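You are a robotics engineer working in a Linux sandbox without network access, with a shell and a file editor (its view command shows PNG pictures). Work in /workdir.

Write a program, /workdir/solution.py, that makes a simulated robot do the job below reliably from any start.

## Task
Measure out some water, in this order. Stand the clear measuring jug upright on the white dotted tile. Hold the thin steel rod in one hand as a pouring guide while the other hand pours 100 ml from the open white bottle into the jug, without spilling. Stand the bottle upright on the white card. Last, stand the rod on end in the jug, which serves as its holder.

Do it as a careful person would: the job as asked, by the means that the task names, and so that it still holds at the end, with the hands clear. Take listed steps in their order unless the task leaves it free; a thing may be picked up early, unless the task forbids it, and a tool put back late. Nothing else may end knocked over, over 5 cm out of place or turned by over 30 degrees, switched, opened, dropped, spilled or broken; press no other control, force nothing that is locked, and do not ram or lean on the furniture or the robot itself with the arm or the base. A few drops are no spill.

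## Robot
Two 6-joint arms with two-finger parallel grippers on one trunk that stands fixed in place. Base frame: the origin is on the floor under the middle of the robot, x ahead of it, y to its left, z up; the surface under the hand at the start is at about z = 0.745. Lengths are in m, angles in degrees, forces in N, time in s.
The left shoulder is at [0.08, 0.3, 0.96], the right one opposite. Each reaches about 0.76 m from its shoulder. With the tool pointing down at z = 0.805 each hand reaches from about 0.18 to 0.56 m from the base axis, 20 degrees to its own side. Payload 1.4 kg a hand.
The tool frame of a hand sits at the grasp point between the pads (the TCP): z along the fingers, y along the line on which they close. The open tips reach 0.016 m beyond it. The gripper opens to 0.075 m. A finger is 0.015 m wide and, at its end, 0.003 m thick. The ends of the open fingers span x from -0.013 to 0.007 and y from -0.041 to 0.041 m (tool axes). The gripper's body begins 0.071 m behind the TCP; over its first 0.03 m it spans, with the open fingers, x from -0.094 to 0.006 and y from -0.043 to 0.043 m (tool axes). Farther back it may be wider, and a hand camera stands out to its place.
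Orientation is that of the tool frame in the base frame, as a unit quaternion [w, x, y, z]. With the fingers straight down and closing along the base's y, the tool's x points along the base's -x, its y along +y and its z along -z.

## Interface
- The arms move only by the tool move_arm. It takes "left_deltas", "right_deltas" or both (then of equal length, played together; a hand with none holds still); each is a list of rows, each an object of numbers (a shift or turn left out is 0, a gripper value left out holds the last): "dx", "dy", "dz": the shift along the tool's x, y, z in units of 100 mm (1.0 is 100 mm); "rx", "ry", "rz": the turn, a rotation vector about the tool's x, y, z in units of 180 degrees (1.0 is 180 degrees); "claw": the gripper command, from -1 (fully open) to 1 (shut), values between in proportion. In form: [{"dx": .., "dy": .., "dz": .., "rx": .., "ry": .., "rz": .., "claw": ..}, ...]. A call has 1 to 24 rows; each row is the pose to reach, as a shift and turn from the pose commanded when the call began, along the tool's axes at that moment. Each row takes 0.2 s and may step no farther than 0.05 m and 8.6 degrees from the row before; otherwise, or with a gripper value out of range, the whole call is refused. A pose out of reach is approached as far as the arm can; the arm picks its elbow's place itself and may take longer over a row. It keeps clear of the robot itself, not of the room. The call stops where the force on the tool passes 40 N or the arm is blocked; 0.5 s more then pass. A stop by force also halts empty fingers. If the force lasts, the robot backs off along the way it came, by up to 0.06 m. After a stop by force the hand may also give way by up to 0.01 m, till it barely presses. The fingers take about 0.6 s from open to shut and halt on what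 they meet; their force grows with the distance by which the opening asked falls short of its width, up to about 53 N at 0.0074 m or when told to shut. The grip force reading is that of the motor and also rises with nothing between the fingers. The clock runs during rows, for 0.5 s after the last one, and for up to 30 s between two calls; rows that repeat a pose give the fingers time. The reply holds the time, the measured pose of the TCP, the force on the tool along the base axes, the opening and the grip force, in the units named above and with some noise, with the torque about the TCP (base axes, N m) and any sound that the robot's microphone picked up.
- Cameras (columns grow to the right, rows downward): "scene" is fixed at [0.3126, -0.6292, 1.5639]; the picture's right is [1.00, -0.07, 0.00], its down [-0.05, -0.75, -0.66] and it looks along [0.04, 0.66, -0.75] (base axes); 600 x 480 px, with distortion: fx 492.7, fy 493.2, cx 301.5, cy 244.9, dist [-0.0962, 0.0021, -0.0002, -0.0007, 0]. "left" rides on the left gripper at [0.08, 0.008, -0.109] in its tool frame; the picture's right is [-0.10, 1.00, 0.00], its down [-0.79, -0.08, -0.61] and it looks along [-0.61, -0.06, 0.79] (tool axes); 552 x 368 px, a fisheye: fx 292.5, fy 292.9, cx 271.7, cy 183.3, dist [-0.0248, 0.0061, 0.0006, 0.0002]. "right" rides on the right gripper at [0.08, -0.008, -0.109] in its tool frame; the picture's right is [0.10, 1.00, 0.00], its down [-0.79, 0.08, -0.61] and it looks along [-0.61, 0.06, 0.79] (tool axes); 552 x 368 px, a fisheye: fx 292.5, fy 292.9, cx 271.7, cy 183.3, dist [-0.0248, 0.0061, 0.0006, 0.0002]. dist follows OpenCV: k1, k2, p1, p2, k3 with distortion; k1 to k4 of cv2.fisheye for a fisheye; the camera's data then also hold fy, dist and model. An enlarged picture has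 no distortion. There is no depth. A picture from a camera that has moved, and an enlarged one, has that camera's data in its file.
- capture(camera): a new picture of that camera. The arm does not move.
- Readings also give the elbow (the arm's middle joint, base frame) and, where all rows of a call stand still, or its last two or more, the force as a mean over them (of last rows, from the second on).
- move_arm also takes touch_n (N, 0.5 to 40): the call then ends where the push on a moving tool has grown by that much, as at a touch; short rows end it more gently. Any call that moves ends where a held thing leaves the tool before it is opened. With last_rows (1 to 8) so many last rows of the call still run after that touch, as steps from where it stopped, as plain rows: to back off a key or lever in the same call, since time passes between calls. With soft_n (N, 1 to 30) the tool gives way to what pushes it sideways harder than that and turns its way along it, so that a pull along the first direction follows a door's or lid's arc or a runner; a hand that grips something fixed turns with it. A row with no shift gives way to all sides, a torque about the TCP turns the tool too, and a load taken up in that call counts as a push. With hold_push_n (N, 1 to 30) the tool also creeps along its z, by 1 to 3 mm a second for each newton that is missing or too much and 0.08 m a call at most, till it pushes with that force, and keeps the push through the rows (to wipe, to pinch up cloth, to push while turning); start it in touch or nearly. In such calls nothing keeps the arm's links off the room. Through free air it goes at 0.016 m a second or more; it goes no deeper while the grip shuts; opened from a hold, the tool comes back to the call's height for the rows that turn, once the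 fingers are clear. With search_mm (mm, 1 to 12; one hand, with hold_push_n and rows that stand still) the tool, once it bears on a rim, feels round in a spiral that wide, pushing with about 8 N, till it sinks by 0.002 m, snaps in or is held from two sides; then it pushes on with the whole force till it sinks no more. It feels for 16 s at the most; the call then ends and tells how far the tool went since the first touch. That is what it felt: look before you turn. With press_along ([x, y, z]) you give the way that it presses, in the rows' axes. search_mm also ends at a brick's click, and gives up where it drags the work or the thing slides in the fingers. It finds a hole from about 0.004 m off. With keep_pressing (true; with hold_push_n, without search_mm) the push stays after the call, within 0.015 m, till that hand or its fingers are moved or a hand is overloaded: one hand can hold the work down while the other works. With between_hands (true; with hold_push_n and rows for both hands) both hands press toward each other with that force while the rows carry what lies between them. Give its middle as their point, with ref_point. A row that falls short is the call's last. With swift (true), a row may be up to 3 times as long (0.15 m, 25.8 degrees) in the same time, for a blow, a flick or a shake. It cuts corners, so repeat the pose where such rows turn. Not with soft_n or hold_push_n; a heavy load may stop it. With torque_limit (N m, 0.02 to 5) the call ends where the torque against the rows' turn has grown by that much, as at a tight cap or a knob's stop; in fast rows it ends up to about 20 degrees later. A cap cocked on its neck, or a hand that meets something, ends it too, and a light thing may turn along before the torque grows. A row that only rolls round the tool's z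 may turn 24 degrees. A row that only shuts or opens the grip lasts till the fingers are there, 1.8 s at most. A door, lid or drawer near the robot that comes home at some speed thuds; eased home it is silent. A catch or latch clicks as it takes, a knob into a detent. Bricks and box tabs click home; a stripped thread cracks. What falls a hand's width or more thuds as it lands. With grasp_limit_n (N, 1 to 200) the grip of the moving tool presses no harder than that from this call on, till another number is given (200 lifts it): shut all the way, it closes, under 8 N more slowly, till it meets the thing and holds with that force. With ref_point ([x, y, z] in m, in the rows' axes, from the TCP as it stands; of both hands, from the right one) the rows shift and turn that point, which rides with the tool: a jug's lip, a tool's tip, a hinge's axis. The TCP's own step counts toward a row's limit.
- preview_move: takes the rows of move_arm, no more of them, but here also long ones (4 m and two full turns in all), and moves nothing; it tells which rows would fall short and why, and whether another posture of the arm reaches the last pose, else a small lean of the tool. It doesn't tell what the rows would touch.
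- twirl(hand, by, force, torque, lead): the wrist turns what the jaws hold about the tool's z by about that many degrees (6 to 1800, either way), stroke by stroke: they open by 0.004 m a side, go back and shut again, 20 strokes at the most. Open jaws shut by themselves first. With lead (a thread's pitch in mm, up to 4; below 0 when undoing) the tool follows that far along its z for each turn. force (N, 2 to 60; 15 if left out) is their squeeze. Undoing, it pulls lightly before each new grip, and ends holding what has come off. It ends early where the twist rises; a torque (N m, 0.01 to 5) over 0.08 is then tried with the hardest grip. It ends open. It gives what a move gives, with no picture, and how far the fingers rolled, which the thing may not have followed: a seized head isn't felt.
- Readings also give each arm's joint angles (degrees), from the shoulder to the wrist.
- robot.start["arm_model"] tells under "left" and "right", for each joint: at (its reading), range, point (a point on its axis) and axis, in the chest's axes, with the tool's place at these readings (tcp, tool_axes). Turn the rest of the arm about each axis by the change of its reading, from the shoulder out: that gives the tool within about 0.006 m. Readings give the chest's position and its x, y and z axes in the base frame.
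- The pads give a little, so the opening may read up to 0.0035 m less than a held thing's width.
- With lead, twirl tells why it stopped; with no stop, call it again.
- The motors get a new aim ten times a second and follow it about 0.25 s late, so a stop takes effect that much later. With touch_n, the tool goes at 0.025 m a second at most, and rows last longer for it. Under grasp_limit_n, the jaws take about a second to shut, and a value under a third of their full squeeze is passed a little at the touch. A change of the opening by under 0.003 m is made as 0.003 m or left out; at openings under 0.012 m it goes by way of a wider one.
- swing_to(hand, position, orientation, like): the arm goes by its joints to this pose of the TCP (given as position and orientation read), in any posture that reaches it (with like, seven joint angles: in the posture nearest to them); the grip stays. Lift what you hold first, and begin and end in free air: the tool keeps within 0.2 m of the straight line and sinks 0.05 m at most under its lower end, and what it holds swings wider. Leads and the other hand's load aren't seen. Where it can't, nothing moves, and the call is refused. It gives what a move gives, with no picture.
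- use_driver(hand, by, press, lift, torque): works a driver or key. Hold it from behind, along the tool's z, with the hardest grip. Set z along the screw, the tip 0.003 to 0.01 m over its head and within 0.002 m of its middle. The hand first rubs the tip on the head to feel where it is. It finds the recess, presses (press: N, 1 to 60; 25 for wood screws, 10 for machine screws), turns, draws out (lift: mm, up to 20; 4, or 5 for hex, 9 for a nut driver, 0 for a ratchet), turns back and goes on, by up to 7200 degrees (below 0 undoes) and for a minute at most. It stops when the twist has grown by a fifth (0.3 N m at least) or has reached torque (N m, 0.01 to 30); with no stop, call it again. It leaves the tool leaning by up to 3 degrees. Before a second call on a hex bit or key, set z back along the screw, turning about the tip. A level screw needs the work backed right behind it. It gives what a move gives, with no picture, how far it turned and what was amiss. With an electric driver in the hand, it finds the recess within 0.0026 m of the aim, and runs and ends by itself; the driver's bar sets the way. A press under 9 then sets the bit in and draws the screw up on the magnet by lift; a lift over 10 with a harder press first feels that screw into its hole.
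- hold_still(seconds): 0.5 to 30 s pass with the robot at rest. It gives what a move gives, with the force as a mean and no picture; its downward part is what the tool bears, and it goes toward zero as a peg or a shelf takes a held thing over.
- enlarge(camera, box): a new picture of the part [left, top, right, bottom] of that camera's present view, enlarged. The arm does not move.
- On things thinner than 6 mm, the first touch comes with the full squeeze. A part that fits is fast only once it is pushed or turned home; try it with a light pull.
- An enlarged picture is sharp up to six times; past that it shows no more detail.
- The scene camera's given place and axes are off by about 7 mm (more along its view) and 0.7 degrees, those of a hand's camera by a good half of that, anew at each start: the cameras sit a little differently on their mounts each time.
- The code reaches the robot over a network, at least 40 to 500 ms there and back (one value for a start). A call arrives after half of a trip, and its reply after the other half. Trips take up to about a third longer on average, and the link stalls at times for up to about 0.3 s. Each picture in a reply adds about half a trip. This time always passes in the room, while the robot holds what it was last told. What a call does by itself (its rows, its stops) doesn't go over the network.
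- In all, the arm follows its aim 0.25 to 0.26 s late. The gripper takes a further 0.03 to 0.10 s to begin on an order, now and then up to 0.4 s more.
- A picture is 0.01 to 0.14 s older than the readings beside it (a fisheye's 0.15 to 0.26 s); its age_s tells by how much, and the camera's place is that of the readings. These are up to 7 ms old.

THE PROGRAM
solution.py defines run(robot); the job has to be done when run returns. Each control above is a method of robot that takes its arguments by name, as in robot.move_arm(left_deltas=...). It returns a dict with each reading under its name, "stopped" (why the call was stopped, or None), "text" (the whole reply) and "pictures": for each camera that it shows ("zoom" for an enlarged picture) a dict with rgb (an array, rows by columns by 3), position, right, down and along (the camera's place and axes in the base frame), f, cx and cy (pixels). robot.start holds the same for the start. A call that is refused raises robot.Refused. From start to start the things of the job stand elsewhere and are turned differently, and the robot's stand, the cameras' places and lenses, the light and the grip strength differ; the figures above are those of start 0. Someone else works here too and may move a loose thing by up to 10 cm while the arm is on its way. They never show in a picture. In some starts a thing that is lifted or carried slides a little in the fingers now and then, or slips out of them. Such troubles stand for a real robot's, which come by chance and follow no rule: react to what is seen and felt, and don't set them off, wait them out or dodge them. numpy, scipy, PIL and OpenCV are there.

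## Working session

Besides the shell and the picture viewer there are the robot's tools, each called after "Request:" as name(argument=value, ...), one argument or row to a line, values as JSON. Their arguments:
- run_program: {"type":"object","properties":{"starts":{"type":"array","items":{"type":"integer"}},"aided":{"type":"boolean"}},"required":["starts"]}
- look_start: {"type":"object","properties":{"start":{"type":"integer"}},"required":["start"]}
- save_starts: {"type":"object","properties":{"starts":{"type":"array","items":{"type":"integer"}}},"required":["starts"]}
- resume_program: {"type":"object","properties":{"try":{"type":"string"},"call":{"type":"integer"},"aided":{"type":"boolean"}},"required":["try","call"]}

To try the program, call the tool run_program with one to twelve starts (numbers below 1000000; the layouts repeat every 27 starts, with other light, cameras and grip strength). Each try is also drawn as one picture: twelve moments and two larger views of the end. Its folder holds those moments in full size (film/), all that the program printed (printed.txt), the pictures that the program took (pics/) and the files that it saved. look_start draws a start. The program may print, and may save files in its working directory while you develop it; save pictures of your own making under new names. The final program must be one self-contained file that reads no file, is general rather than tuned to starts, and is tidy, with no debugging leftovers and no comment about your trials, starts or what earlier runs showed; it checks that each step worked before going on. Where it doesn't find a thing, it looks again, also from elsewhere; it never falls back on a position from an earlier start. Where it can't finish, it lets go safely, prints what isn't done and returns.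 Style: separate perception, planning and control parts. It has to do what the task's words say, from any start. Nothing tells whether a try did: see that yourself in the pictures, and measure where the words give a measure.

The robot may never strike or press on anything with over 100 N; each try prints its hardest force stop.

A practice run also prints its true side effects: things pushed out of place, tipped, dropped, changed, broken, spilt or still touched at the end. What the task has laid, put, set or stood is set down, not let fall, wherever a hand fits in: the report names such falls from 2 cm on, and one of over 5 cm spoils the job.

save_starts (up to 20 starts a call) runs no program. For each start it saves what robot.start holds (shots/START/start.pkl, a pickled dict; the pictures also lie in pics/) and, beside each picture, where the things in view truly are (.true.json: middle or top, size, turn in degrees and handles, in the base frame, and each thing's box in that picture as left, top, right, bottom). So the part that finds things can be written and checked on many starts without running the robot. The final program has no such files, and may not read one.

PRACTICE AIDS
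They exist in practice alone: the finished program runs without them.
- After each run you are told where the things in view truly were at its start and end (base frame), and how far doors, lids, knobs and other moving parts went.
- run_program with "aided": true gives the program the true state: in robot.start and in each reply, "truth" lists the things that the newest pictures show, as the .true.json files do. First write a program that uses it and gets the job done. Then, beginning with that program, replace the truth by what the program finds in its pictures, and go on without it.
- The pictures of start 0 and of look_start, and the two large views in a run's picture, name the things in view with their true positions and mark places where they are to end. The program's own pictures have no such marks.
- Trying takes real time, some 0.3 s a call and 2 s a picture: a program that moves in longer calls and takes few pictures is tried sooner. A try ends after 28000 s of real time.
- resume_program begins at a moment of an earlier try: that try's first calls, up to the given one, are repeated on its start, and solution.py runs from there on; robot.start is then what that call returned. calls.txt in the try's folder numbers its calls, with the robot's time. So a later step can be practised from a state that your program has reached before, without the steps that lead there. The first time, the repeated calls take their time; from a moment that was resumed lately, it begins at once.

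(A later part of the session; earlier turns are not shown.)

View /workdir/dev/ov0.png

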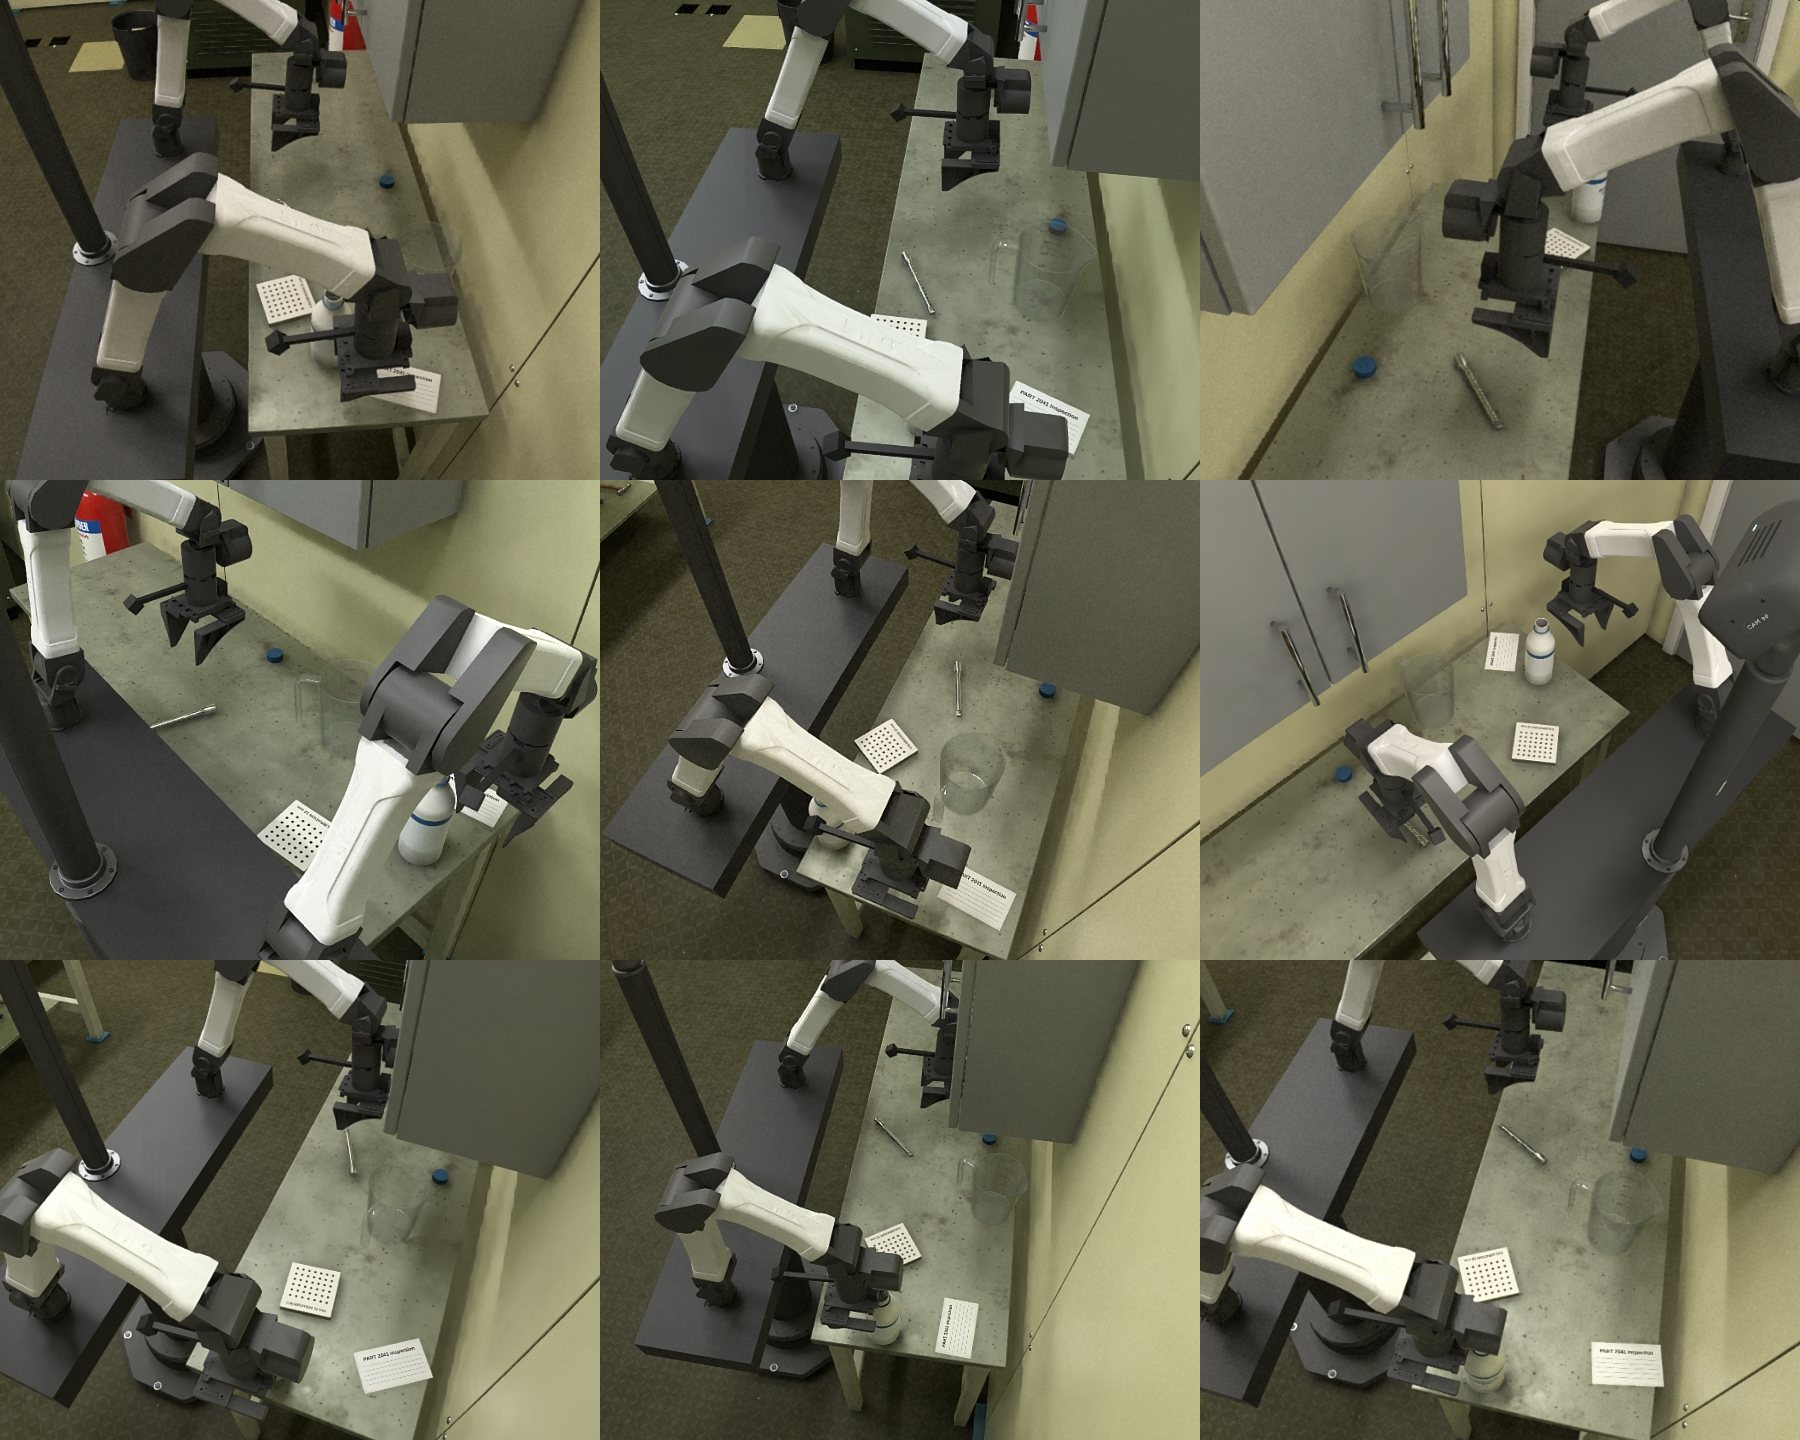

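View /workdir/dev/ov1.png

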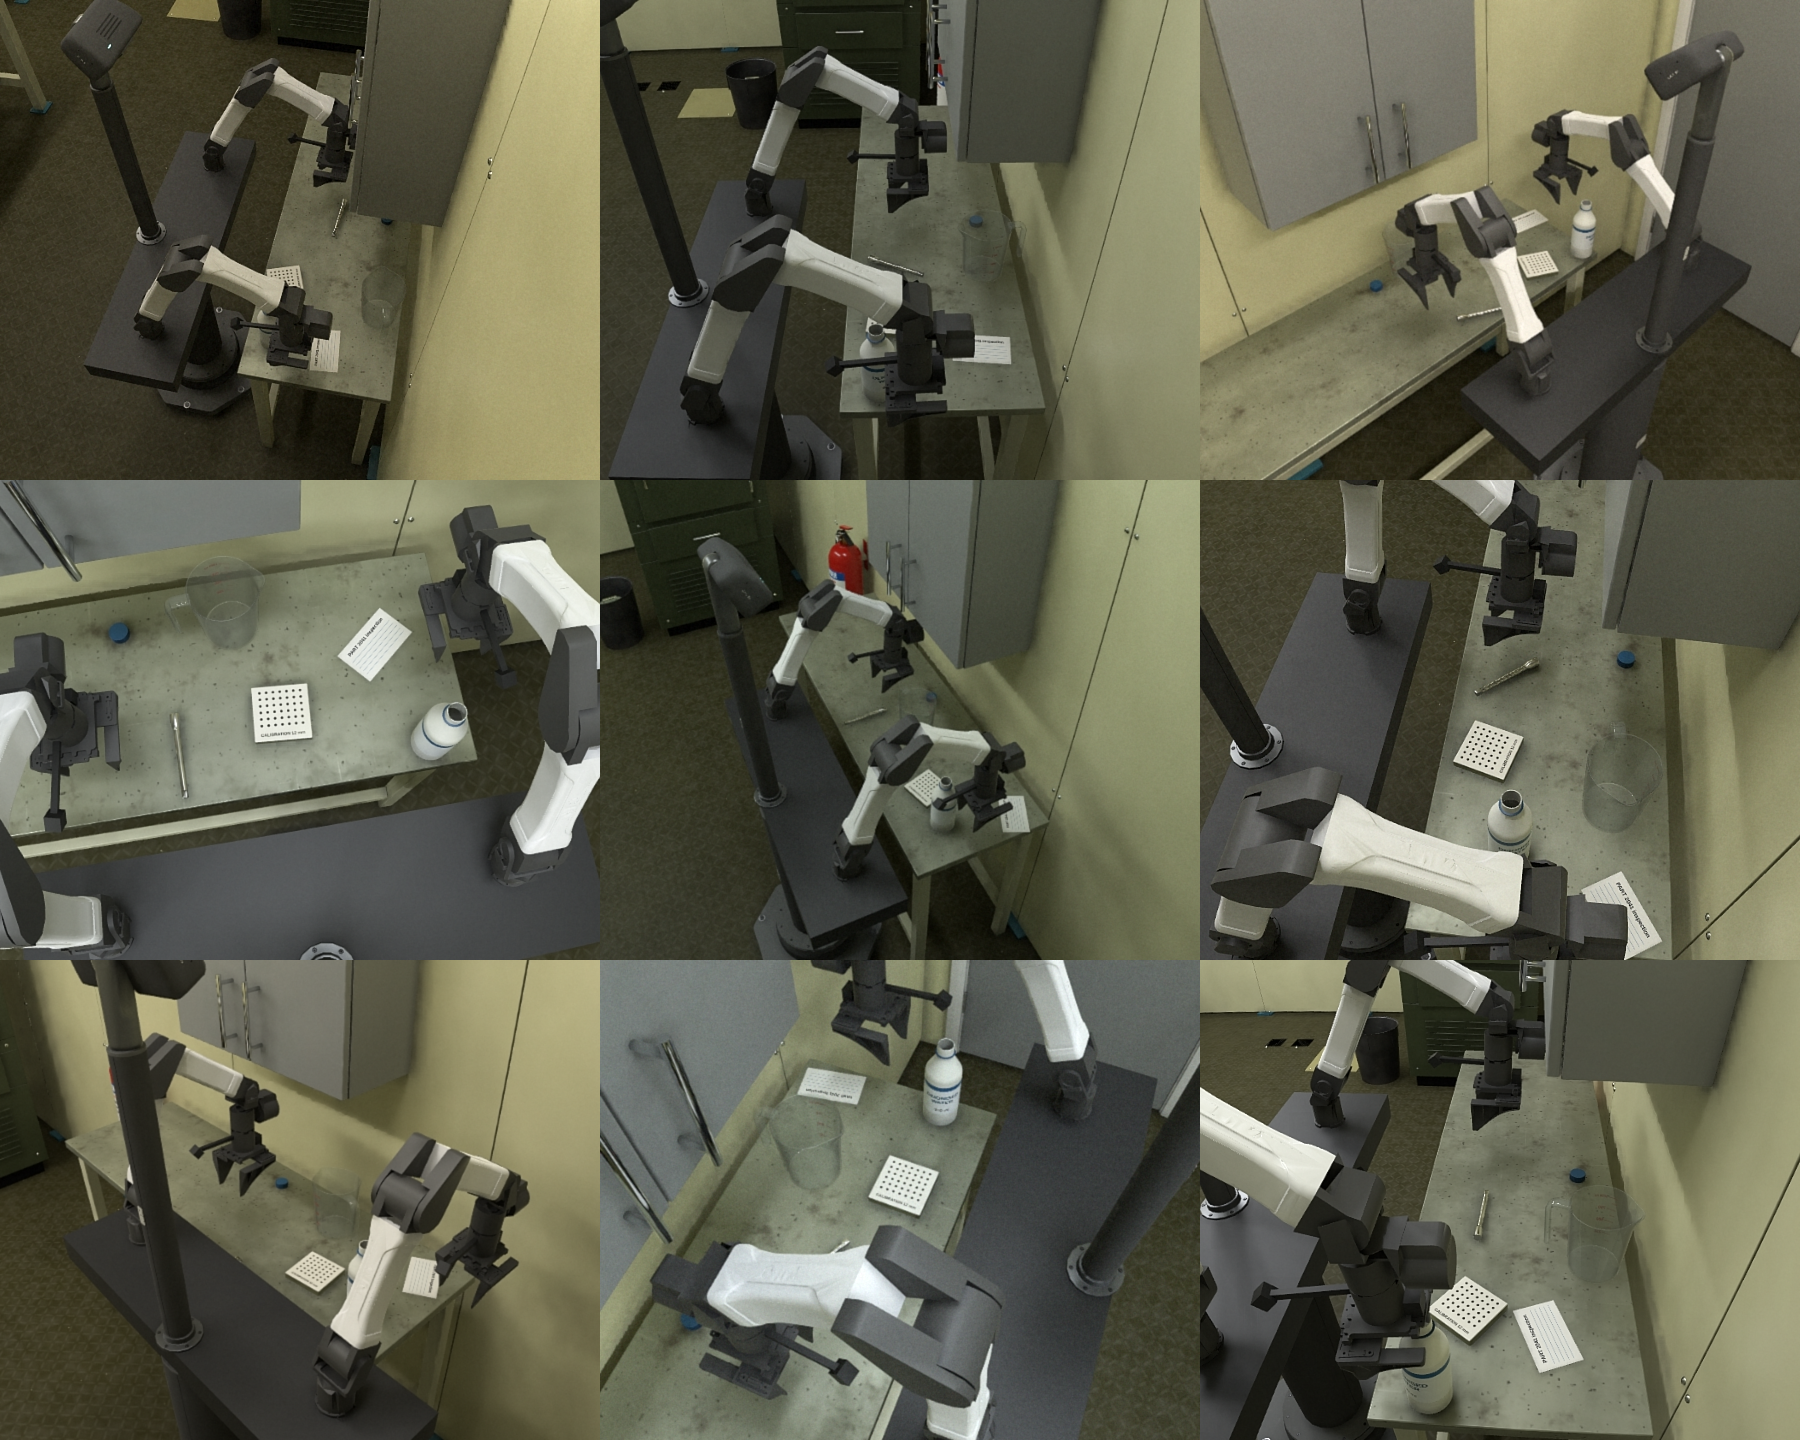

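View /workdir/dev/ov2.png

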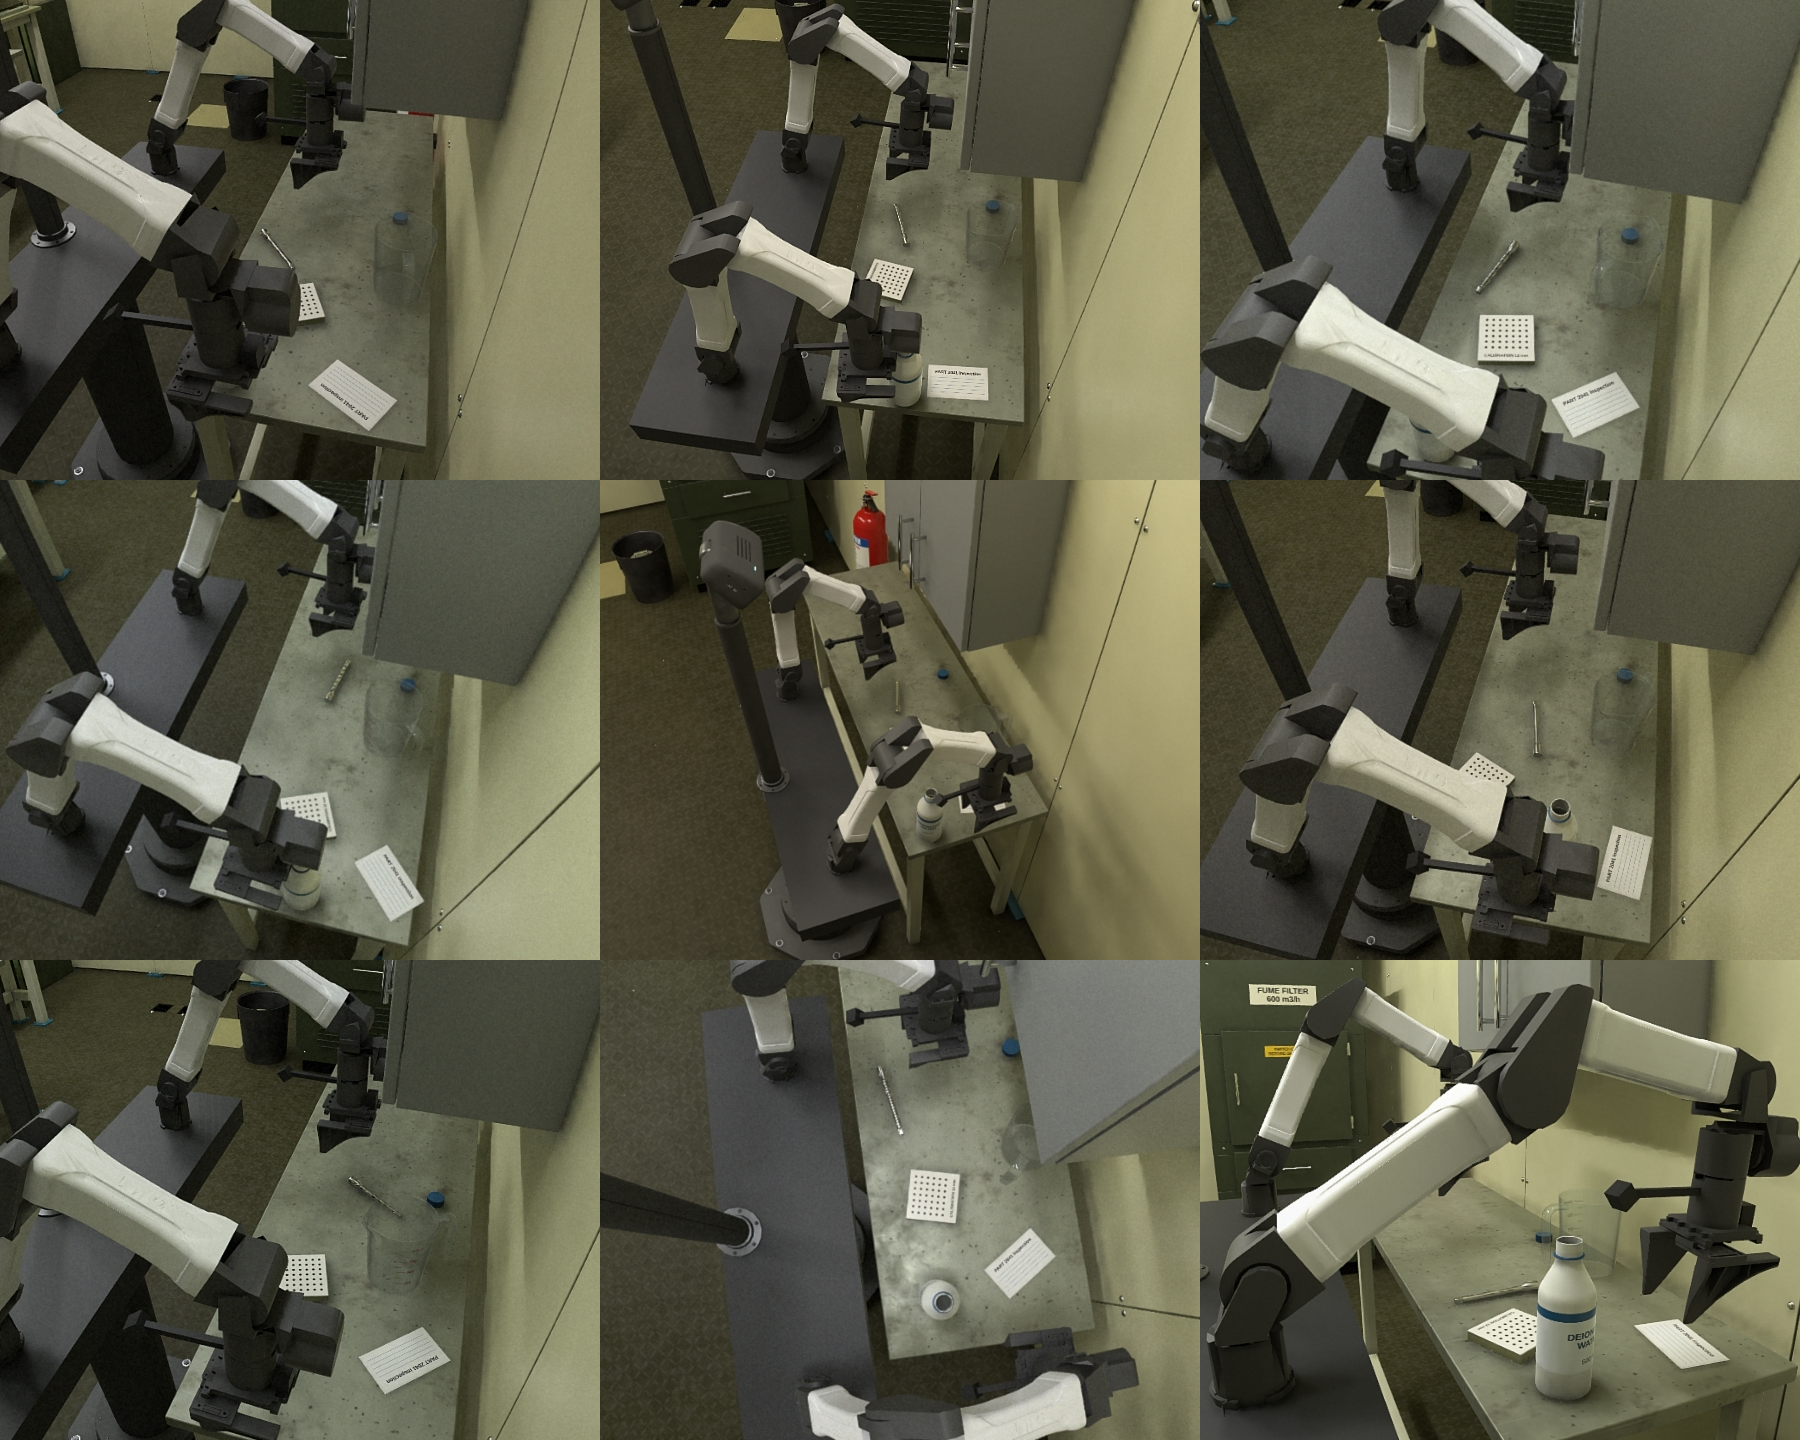

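```bash
cd /workdir; python3 -c "
import cv2,numpy as np
ims=[cv2.imread(f'shots/{s}/pics/000_{c}.png') for s in (1,5,12) for c in ('left','right')]
cv2.imwrite('dev/a.png',np.vstack([np.hstack(ims[2*i:2*i+2]) for i in range(3)]))
"
cat > solution.py <<'E'
import numpy as np, time, os, sys
def run(robot):
    print([m for m in dir(robot) if not m.startswith('_')])
    print(robot.start.keys())
    for t in robot.start['truth']: print(t)
    tr = robot.start['truth']
    boxes={'jug':[150,60,290,185],'bottle':[385,200,495,300],'rod':[130,225,250,325],'tile':[235,190,335,275]}
    for n,b in boxes.items():
        t=time.time()
        r=robot.enlarge(camera='scene',box=b)
        print(n,time.time()-t,r['text'],{k:(v.shape if k=='rgb' else v) for k,v in r['pictures']['zoom'].items()})
    t=time.time()
    r=robot.move_arm(left_deltas=[{'dz':-0.25},{'dz':-0.5}])
    print(time.time()-t,r['text'],list(r['pictures']), r.keys())
    print(r['truth'])
    r=robot.hold_still(seconds=1)
    print(r['text'])
    r=robot.preview_move(left_deltas=[{'dx':-4.0}])
    print(r)
E
```

```text
(no output)
```

View /workdir/dev/a.png

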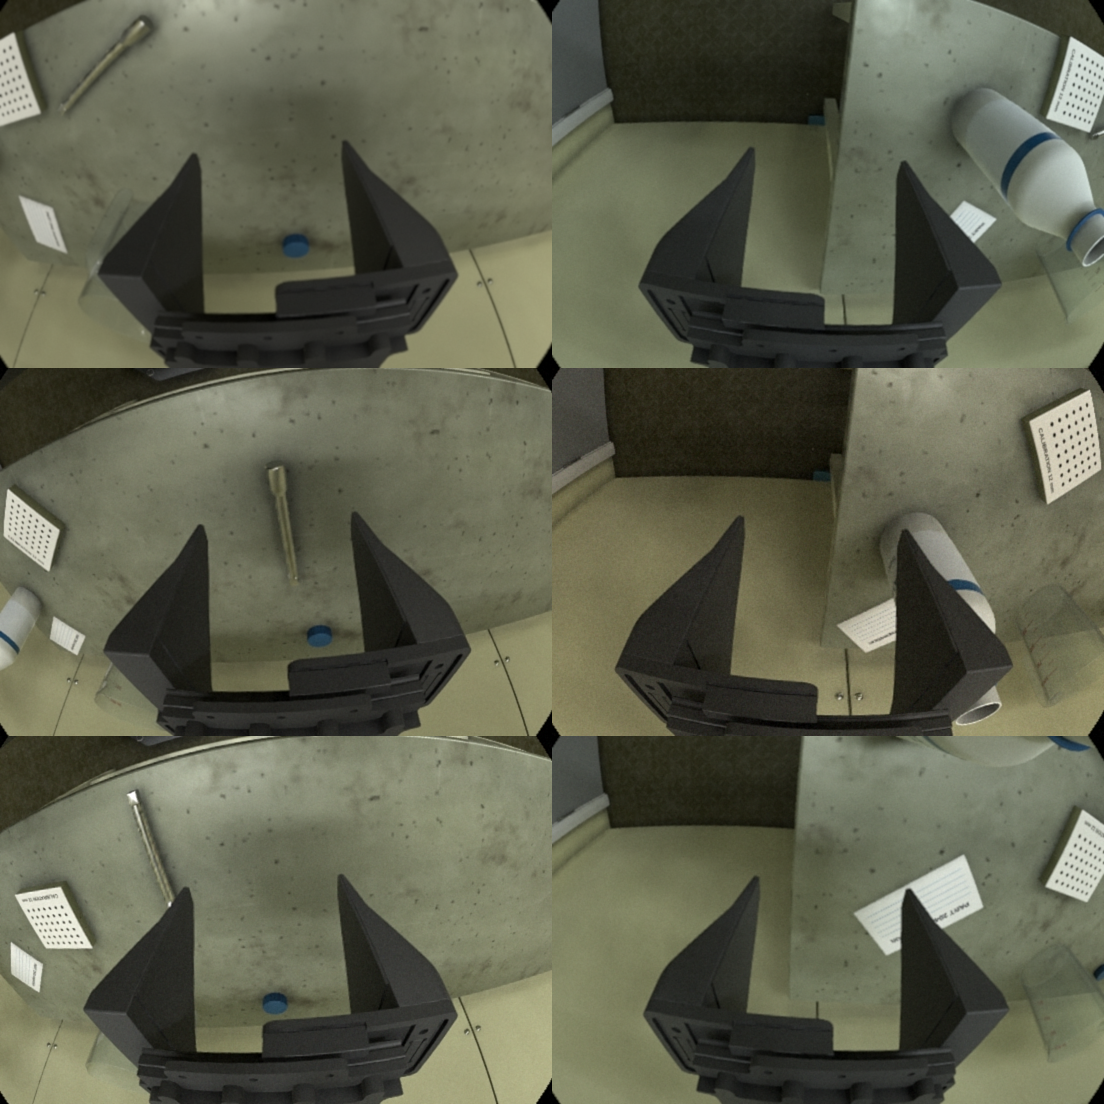

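Request:
run_program(
  starts=[12],
  aided=true,
)

```text
start 12: the program ran to its end; ended at 3 s after 7 calls; force stops 0; side effects: none; picture: runs/003_start12/film.png
truly, at the start (base frame, m): measuring jug middle [0.563, 0.079, 0.817], turned 95.0 degrees; calibration tile middle [0.378, -0.001, 0.753], turned -94.0 degrees; extension bar middle [0.333, 0.185, 0.754], turned -180.0 degrees; water bottle middle [0.286, -0.25, 0.839], turned 37.0 degrees; index card middle [0.483, -0.192, 0.746], turned -49.0 degrees; bottle cap middle [0.58, 0.27, 0.753], turned 0.0 degrees
truly, at the end (base frame, m): measuring jug middle [0.563, 0.079, 0.817], turned 95.0 degrees; calibration tile middle [0.378, -0.001, 0.753], turned -94.0 degrees; extension bar middle [0.333, 0.185, 0.754], turned -180.0 degrees; water bottle middle [0.286, -0.25, 0.839], turned 37.0 degrees; index card middle [0.483, -0.192, 0.746], turned -49.0 degrees; bottle cap middle [0.58, 0.27, 0.753], turned 0.0 degrees
tre': [0.286, -0.25, 0.839], 'size': [0.068, 0.068, 0.188], 'yaw': 37.0, 'tilt': 0, 'foot_top_z': [0.745, 0.933]}, {'name': 'index card', 'centre': [0.483, -0.192, 0.746], 'size': [0.127, 0.076, 0.002], 'yaw': -49.0, 'tilt': 0, 'foot_top_z': [0.745, 0.747]}, {'name': 'bottle cap', 'centre': [0.58, 0.27, 0.753], 'size': [0.036, 0.036, 0.016], 'yaw': 0.0, 'tilt': 0, 'foot_top_z': [0.745, 0.761]}]
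time: 3.1
left_position: [0.302, 0.2992, 0.9341]
left_orientation: [-0.011, 0.005, 1.0, 0.003]
left_wrist_force: [-0.3, -0.1, -1.3]
left_mean force: [-0.64, -0.04, -2.03]
left_wrist_torque: [-0.01, -0.03, -0.02]
left_finger_gap: 0.0749
left_grip_force: 0.0
left_joint angles: [0.4, 5.3, 0.0, 109.8, 66.3, 90.3, -0.2]
left_elbow: [0.1039, 0.3, 1.2232]
right_position: [0.3971, -0.2996, 0.8747]
right_orientation: [0.0, -0.001, 1.0, 0.003]
right_wrist_force: [-0.9, -0.3, 0.5]
right_mean force: [0.14, -0.17, 0.32]
right_wrist_torque: [-0.01, 0.02, 0.02]
right_finger_gap: 0.0749
right_grip_force: 0.1
right_joint angles: [-0.1, 27.4, 0.0, 94.7, 57.9, 89.7, -0.2]
right_elbow: [0.2021, -0.3001, 1.1939]
chest position: [-0.0, -0.0002, 0.9601]
chest axes: [[1.0, 0.0, 0.0], [0.0, 1.0, 0.0], [0.0, 0.0, 1.0]]
{'stopped': None, 'text': 'left hand would fall short: row 1 (row 1: joint 4 at its end (1 is at the shoulder); short by 0.216 m and 0.0 degrees; no clear posture reaches the last pose from here)', 'left hand would fall short': 'row 1 (row 1: joint 4 at its end (1 is at the shoulder); short by 0.216 m and 0.0 degrees; no clear posture reaches the last pose from here)', 'truth': [{'name': 'measuring jug', 'centre': [0.563, 0.079, 0.817], 'size': [0.173, 0.12, 0.145], 'yaw': 95.0, 'tilt': 0, 'foot_top_z': [0.745, 0.89], 'handles': [[0.556, 0.159, 0.825]]}, {'name': 'calibration tile', 'centre': [0.378, -0.001, 0.753], 'size': [0.1, 0.1, 0.016], 'yaw': -94.0, 'tilt': 0, 'foot_top_z': [0.745, 0.761]}, {'name': 'extension bar', 'centre': [0.333, 0.185, 0.754], 'size': [0.15, 0.018, 0.019], 'yaw': -180.0, 'tilt': 0, 'foot_top_z': [0.745, 0.764]}, {'name': 'water bottle', 'centre': [0.286, -0.25, 0.839], 'size': [0.068, 0.068, 0.188], 'yaw': 37.0, 'tilt': 0, 'foot_top_z': [0.745, 0.933]},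 {'name': 'index card', 'centre': [0.483, -0.192, 0.746], 'size': [0.127, 0.076, 0.002], 'yaw': -49.0, 'tilt': 0, 'foot_top_z': [0.745, 0.747]}, {'name': 'bottle cap', 'centre': [0.58, 0.27, 0.753], 'size': [0.036, 0.036, 0.016], 'yaw': 0.0, 'tilt': 0, 'foot_top_z': [0.745, 0.761]}], 'pictures': {}}
```

```bash
cd /workdir; ls -R runs/003_start12 | head -40; cat runs/003_start12/calls.txt; cut -c1-420 runs/003_start12/printed.txt | grep -v '^left_\|^right_\|^chest' | head -40
```

```text
runs/003_start12:
calls.txt
film
film.png
pics
printed.txt
solution.py

runs/003_start12/film:
00_0s.png
01_0s.png
02_0s.png
03_0s.png
04_0s.png
05_0s.png
06_3s.png
07_3s.png
08_3s.png
09_3s.png
10_3s.png
11_3s.png

runs/003_start12/pics:
000_left.json
000_left.png
000_right.json
000_right.png
000_scene.json
000_scene.png
001_zoom.json
001_zoom.png
002_zoom.json
002_zoom.png
003_zoom.json
003_zoom.png
004_zoom.json
004_zoom.png
1 0.1 s enlarge
2 0.2 s enlarge
3 0.3 s enlarge
4 0.5 s enlarge
5 1.5 s move_arm
6 3.1 s hold_still
7 3.2 s preview_move
['Refused', 'start']
dict_keys(['stopped', 'text', 'time', 'left_position', 'left_orientation', 'left_wrist_force', 'left_wrist_torque', 'left_finger_gap', 'left_grip_force', 'left_joint angles', 'left_elbow', 'right_position', 'right_orientation', 'right_wrist_force', 'right_wrist_torque', 'right_finger_gap', 'right_grip_force', 'right_joint angles', 'right_elbow', 'chest position', 'chest axes', 'truth', 'pictures', 'arm_model'])
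{'name': 'measuring jug', 'centre': [0.563, 0.079, 0.817], 'size': [0.173, 0.12, 0.145], 'yaw': 95.0, 'tilt': 0, 'foot_top_z': [0.745, 0.89], 'handles': [[0.556, 0.159, 0.825]]}
{'name': 'calibration tile', 'centre': [0.378, -0.001, 0.753], 'size': [0.1, 0.1, 0.016], 'yaw': -94.0, 'tilt': 0, 'foot_top_z': [0.745, 0.761]}
{'name': 'extension bar', 'centre': [0.333, 0.185, 0.754], 'size': [0.15, 0.018, 0.019], 'yaw': -180.0, 'tilt': 0, 'foot_top_z': [0.745, 0.764]}
{'name': 'water bottle', 'centre': [0.286, -0.25, 0.839], 'size': [0.068, 0.068, 0.188], 'yaw': 37.0, 'tilt': 0, 'foot_top_z': [0.745, 0.933]}
{'name': 'index card', 'centre': [0.483, -0.192, 0.746], 'size': [0.127, 0.076, 0.002], 'yaw': -49.0, 'tilt': 0, 'foot_top_z': [0.745, 0.747]}
{'name': 'bottle cap', 'centre': [0.58, 0.27, 0.753], 'size': [0.036, 0.036, 0.016], 'yaw': 0.0, 'tilt': 0, 'foot_top_z': [0.745, 0.761]}
jug 0.663701057434082 3.75 times; it has an f, cx and cy of its own {'position': array([0.0905, 0.0229, 1.7523]), 'right': array([-0.156 , -0.9878,  0.    ]), 'down': array([-0.9541,  0.1507, -0.2587]), 'along': array([ 0.2555, -0.0404, -0.966 ]), 'f': 2196.9, 'cx': 609.6, 'cy': 702.9, 'age_s': 0.044, 'rgb': (479, 600, 3)}
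bottle 0.42864441871643066 4.73 times; it has an f, cx and cy of its own {'position': array([0.0905, 0.0229, 1.7523]), 'right': array([-0.156 , -0.9878,  0.    ]), 'down': array([-0.9541,  0.1507, -0.2587]), 'along': array([ 0.2555, -0.0404, -0.966 ]), 'f': 2775.5, 'cx': -361.6, 'cy': 214.8, 'age_s': 0.04, 'rgb': (479, 600, 3)}
rod 0.41750383377075195 4.75 times; it has an f, cx and cy of its own {'position': array([0.0905, 0.0229, 1.7523]), 'right': array([-0.156 , -0.9878,  0.    ]), 'down': array([-0.9541,  0.1507, -0.2587]), 'along': array([ 0.2555, -0.0404, -0.966 ]), 'f': 2784.9, 'cx': 833.4, 'cy': 95.1, 'age_s': 0.036, 'rgb': (479, 600, 3)}
tile 0.4867281913757324 5.63 times; it has an f, cx and cy of its own {'position': array([0.0905, 0.0229, 1.7523]), 'right': array([-0.156 , -0.9878,  0.    ]), 'down': array([-0.9541,  0.1507, -0.2587]), 'along': array([ 0.2555, -0.0404, -0.966 ]), 'f': 3304.3, 'cx': 393.0, 'cy': 309.2, 'age_s': 0.029, 'rgb': (479, 600, 3)}
1.0075032711029053 time: 1.5
left joints allow a turn about the tool's z of: [120.0, -120.0]
[{'name': 'measuring jug', 'centre': [0.563, 0.079, 0.817], 'size': [0.173, 0.12, 0.145], 'yaw': 95.0, 'tilt': 0, 'foot_top_z': [0.745, 0.89], 'handles': [[0.556, 0.159, 0.825]]}, {'name': 'calibration tile', 'centre': [0.378, -0.001, 0.753], 'size': [0.1, 0.1, 0.016], 'yaw': -94.0, 'tilt': 0, 'foot_top_z': [0.745, 0.761]}, {'name': 'extension bar', 'centre': [0.333, 0.185, 0.754], 'size': [0.15, 0.018, 0.019], 'yaw'
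time: 3.1
{'stopped': None, 'text': 'left hand would fall short: row 1 (row 1: joint 4 at its end (1 is at the shoulder); short by 0.216 m and 0.0 degrees; no clear posture reaches the last pose from here)', 'left hand would fall short': 'row 1 (row 1: joint 4 at its end (1 is at the shoulder); short by 0.216 m and 0.0 degrees; no clear posture reaches the last pose from here)', 'truth': [{'name': 'measuring jug', 'centre': [0
```

```bash
cd /workdir; grep -A22 '^1.007' runs/003_start12/printed.txt | cut -c1-600; python3 -c "
import cv2,numpy as np
ims=[cv2.imread(f'runs/003_start12/pics/00{i}_zoom.png') for i in (1,2,3,4)]
cv2.imwrite('dev/a.png',np.vstack([np.hstack(ims[2*i:2*i+2]) for i in range(2)]))
"
```

```text
1.0075032711029053 time: 1.5
left_position: [0.3018, 0.2992, 0.934]
left_orientation: [-0.012, 0.004, 1.0, 0.003]
left_wrist_force: [-2.7, 0.5, -2.9]
left_wrist_torque: [-0.02, -0.05, -0.03]
left_finger_gap: 0.0749
left_grip_force: 0.0
left_joint angles: [0.4, 5.3, 0.0, 109.8, 66.3, 90.3, -0.2]
left_elbow: [0.1039, 0.3, 1.2232]
right_position: [0.3971, -0.2996, 0.8747]
right_orientation: [0.0, -0.001, 1.0, 0.003]
right_wrist_force: [0.3, 0.7, -1.2]
right_wrist_torque: [0.02, -0.03, 0.01]
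right_finger_gap: 0.0749
right_grip_force: 0.1
right_joint angles: [-0.1, 27.4, 0.0, 94.7, 57.9, 89.7, -0.2]
right_elbow: [0.2021, -0.3001, 1.1939]
left joints allow a turn about the tool's z of: [120.0, -120.0]
chest position: [-0.0, -0.0002, 0.9601]
chest axes: [[1.0, 0.0, 0.0], [0.0, 1.0, 0.0], [0.0, 0.0, 1.0]] [] dict_keys(['stopped', 'text', 'time', 'left_position', 'left_orientation', 'left_wrist_force', 'left_wrist_torque', 'left_finger_gap', 'left_grip_force', 'left_joint angles', 'left_elbow', 'right_position', 'right_orientation', 'right_wrist_force', 'right_wrist_torque', 'right_finger_gap', 'right_grip_force', 'right_joint angles', 'right_elbow', "left joints allow a turn about the tool's z of", 'chest position', 'chest axes', 'truth', 'pictures'])
[{'name': 'measuring jug', 'centre': [0.563, 0.079, 0.817], 'size': [0.173, 0.12, 0.145], 'yaw': 95.0, 'tilt': 0, 'foot_top_z': [0.745, 0.89], 'handles': [[0.556, 0.159, 0.825]]}, {'name': 'calibration tile', 'centre': [0.378, -0.001, 0.753], 'size': [0.1, 0.1, 0.016], 'yaw': -94.0, 'tilt': 0, 'foot_top_z': [0.745, 0.761]}, {'name': 'extension bar', 'centre': [0.333, 0.185, 0.754], 'size': [0.15, 0.018, 0.019], 'yaw': -180.0, 'tilt': 0, 'foot_top_z': [0.745, 0.764]}, {'name': 'water bottle', 'centre': [0.286, -0.25, 0.839], 'size': [0.068, 0.068, 0.188], 'yaw': 37.0, 'tilt': 0, 'foot_top_z': [
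time: 3.1
left_position: [0.302, 0.2992, 0.9341]
```

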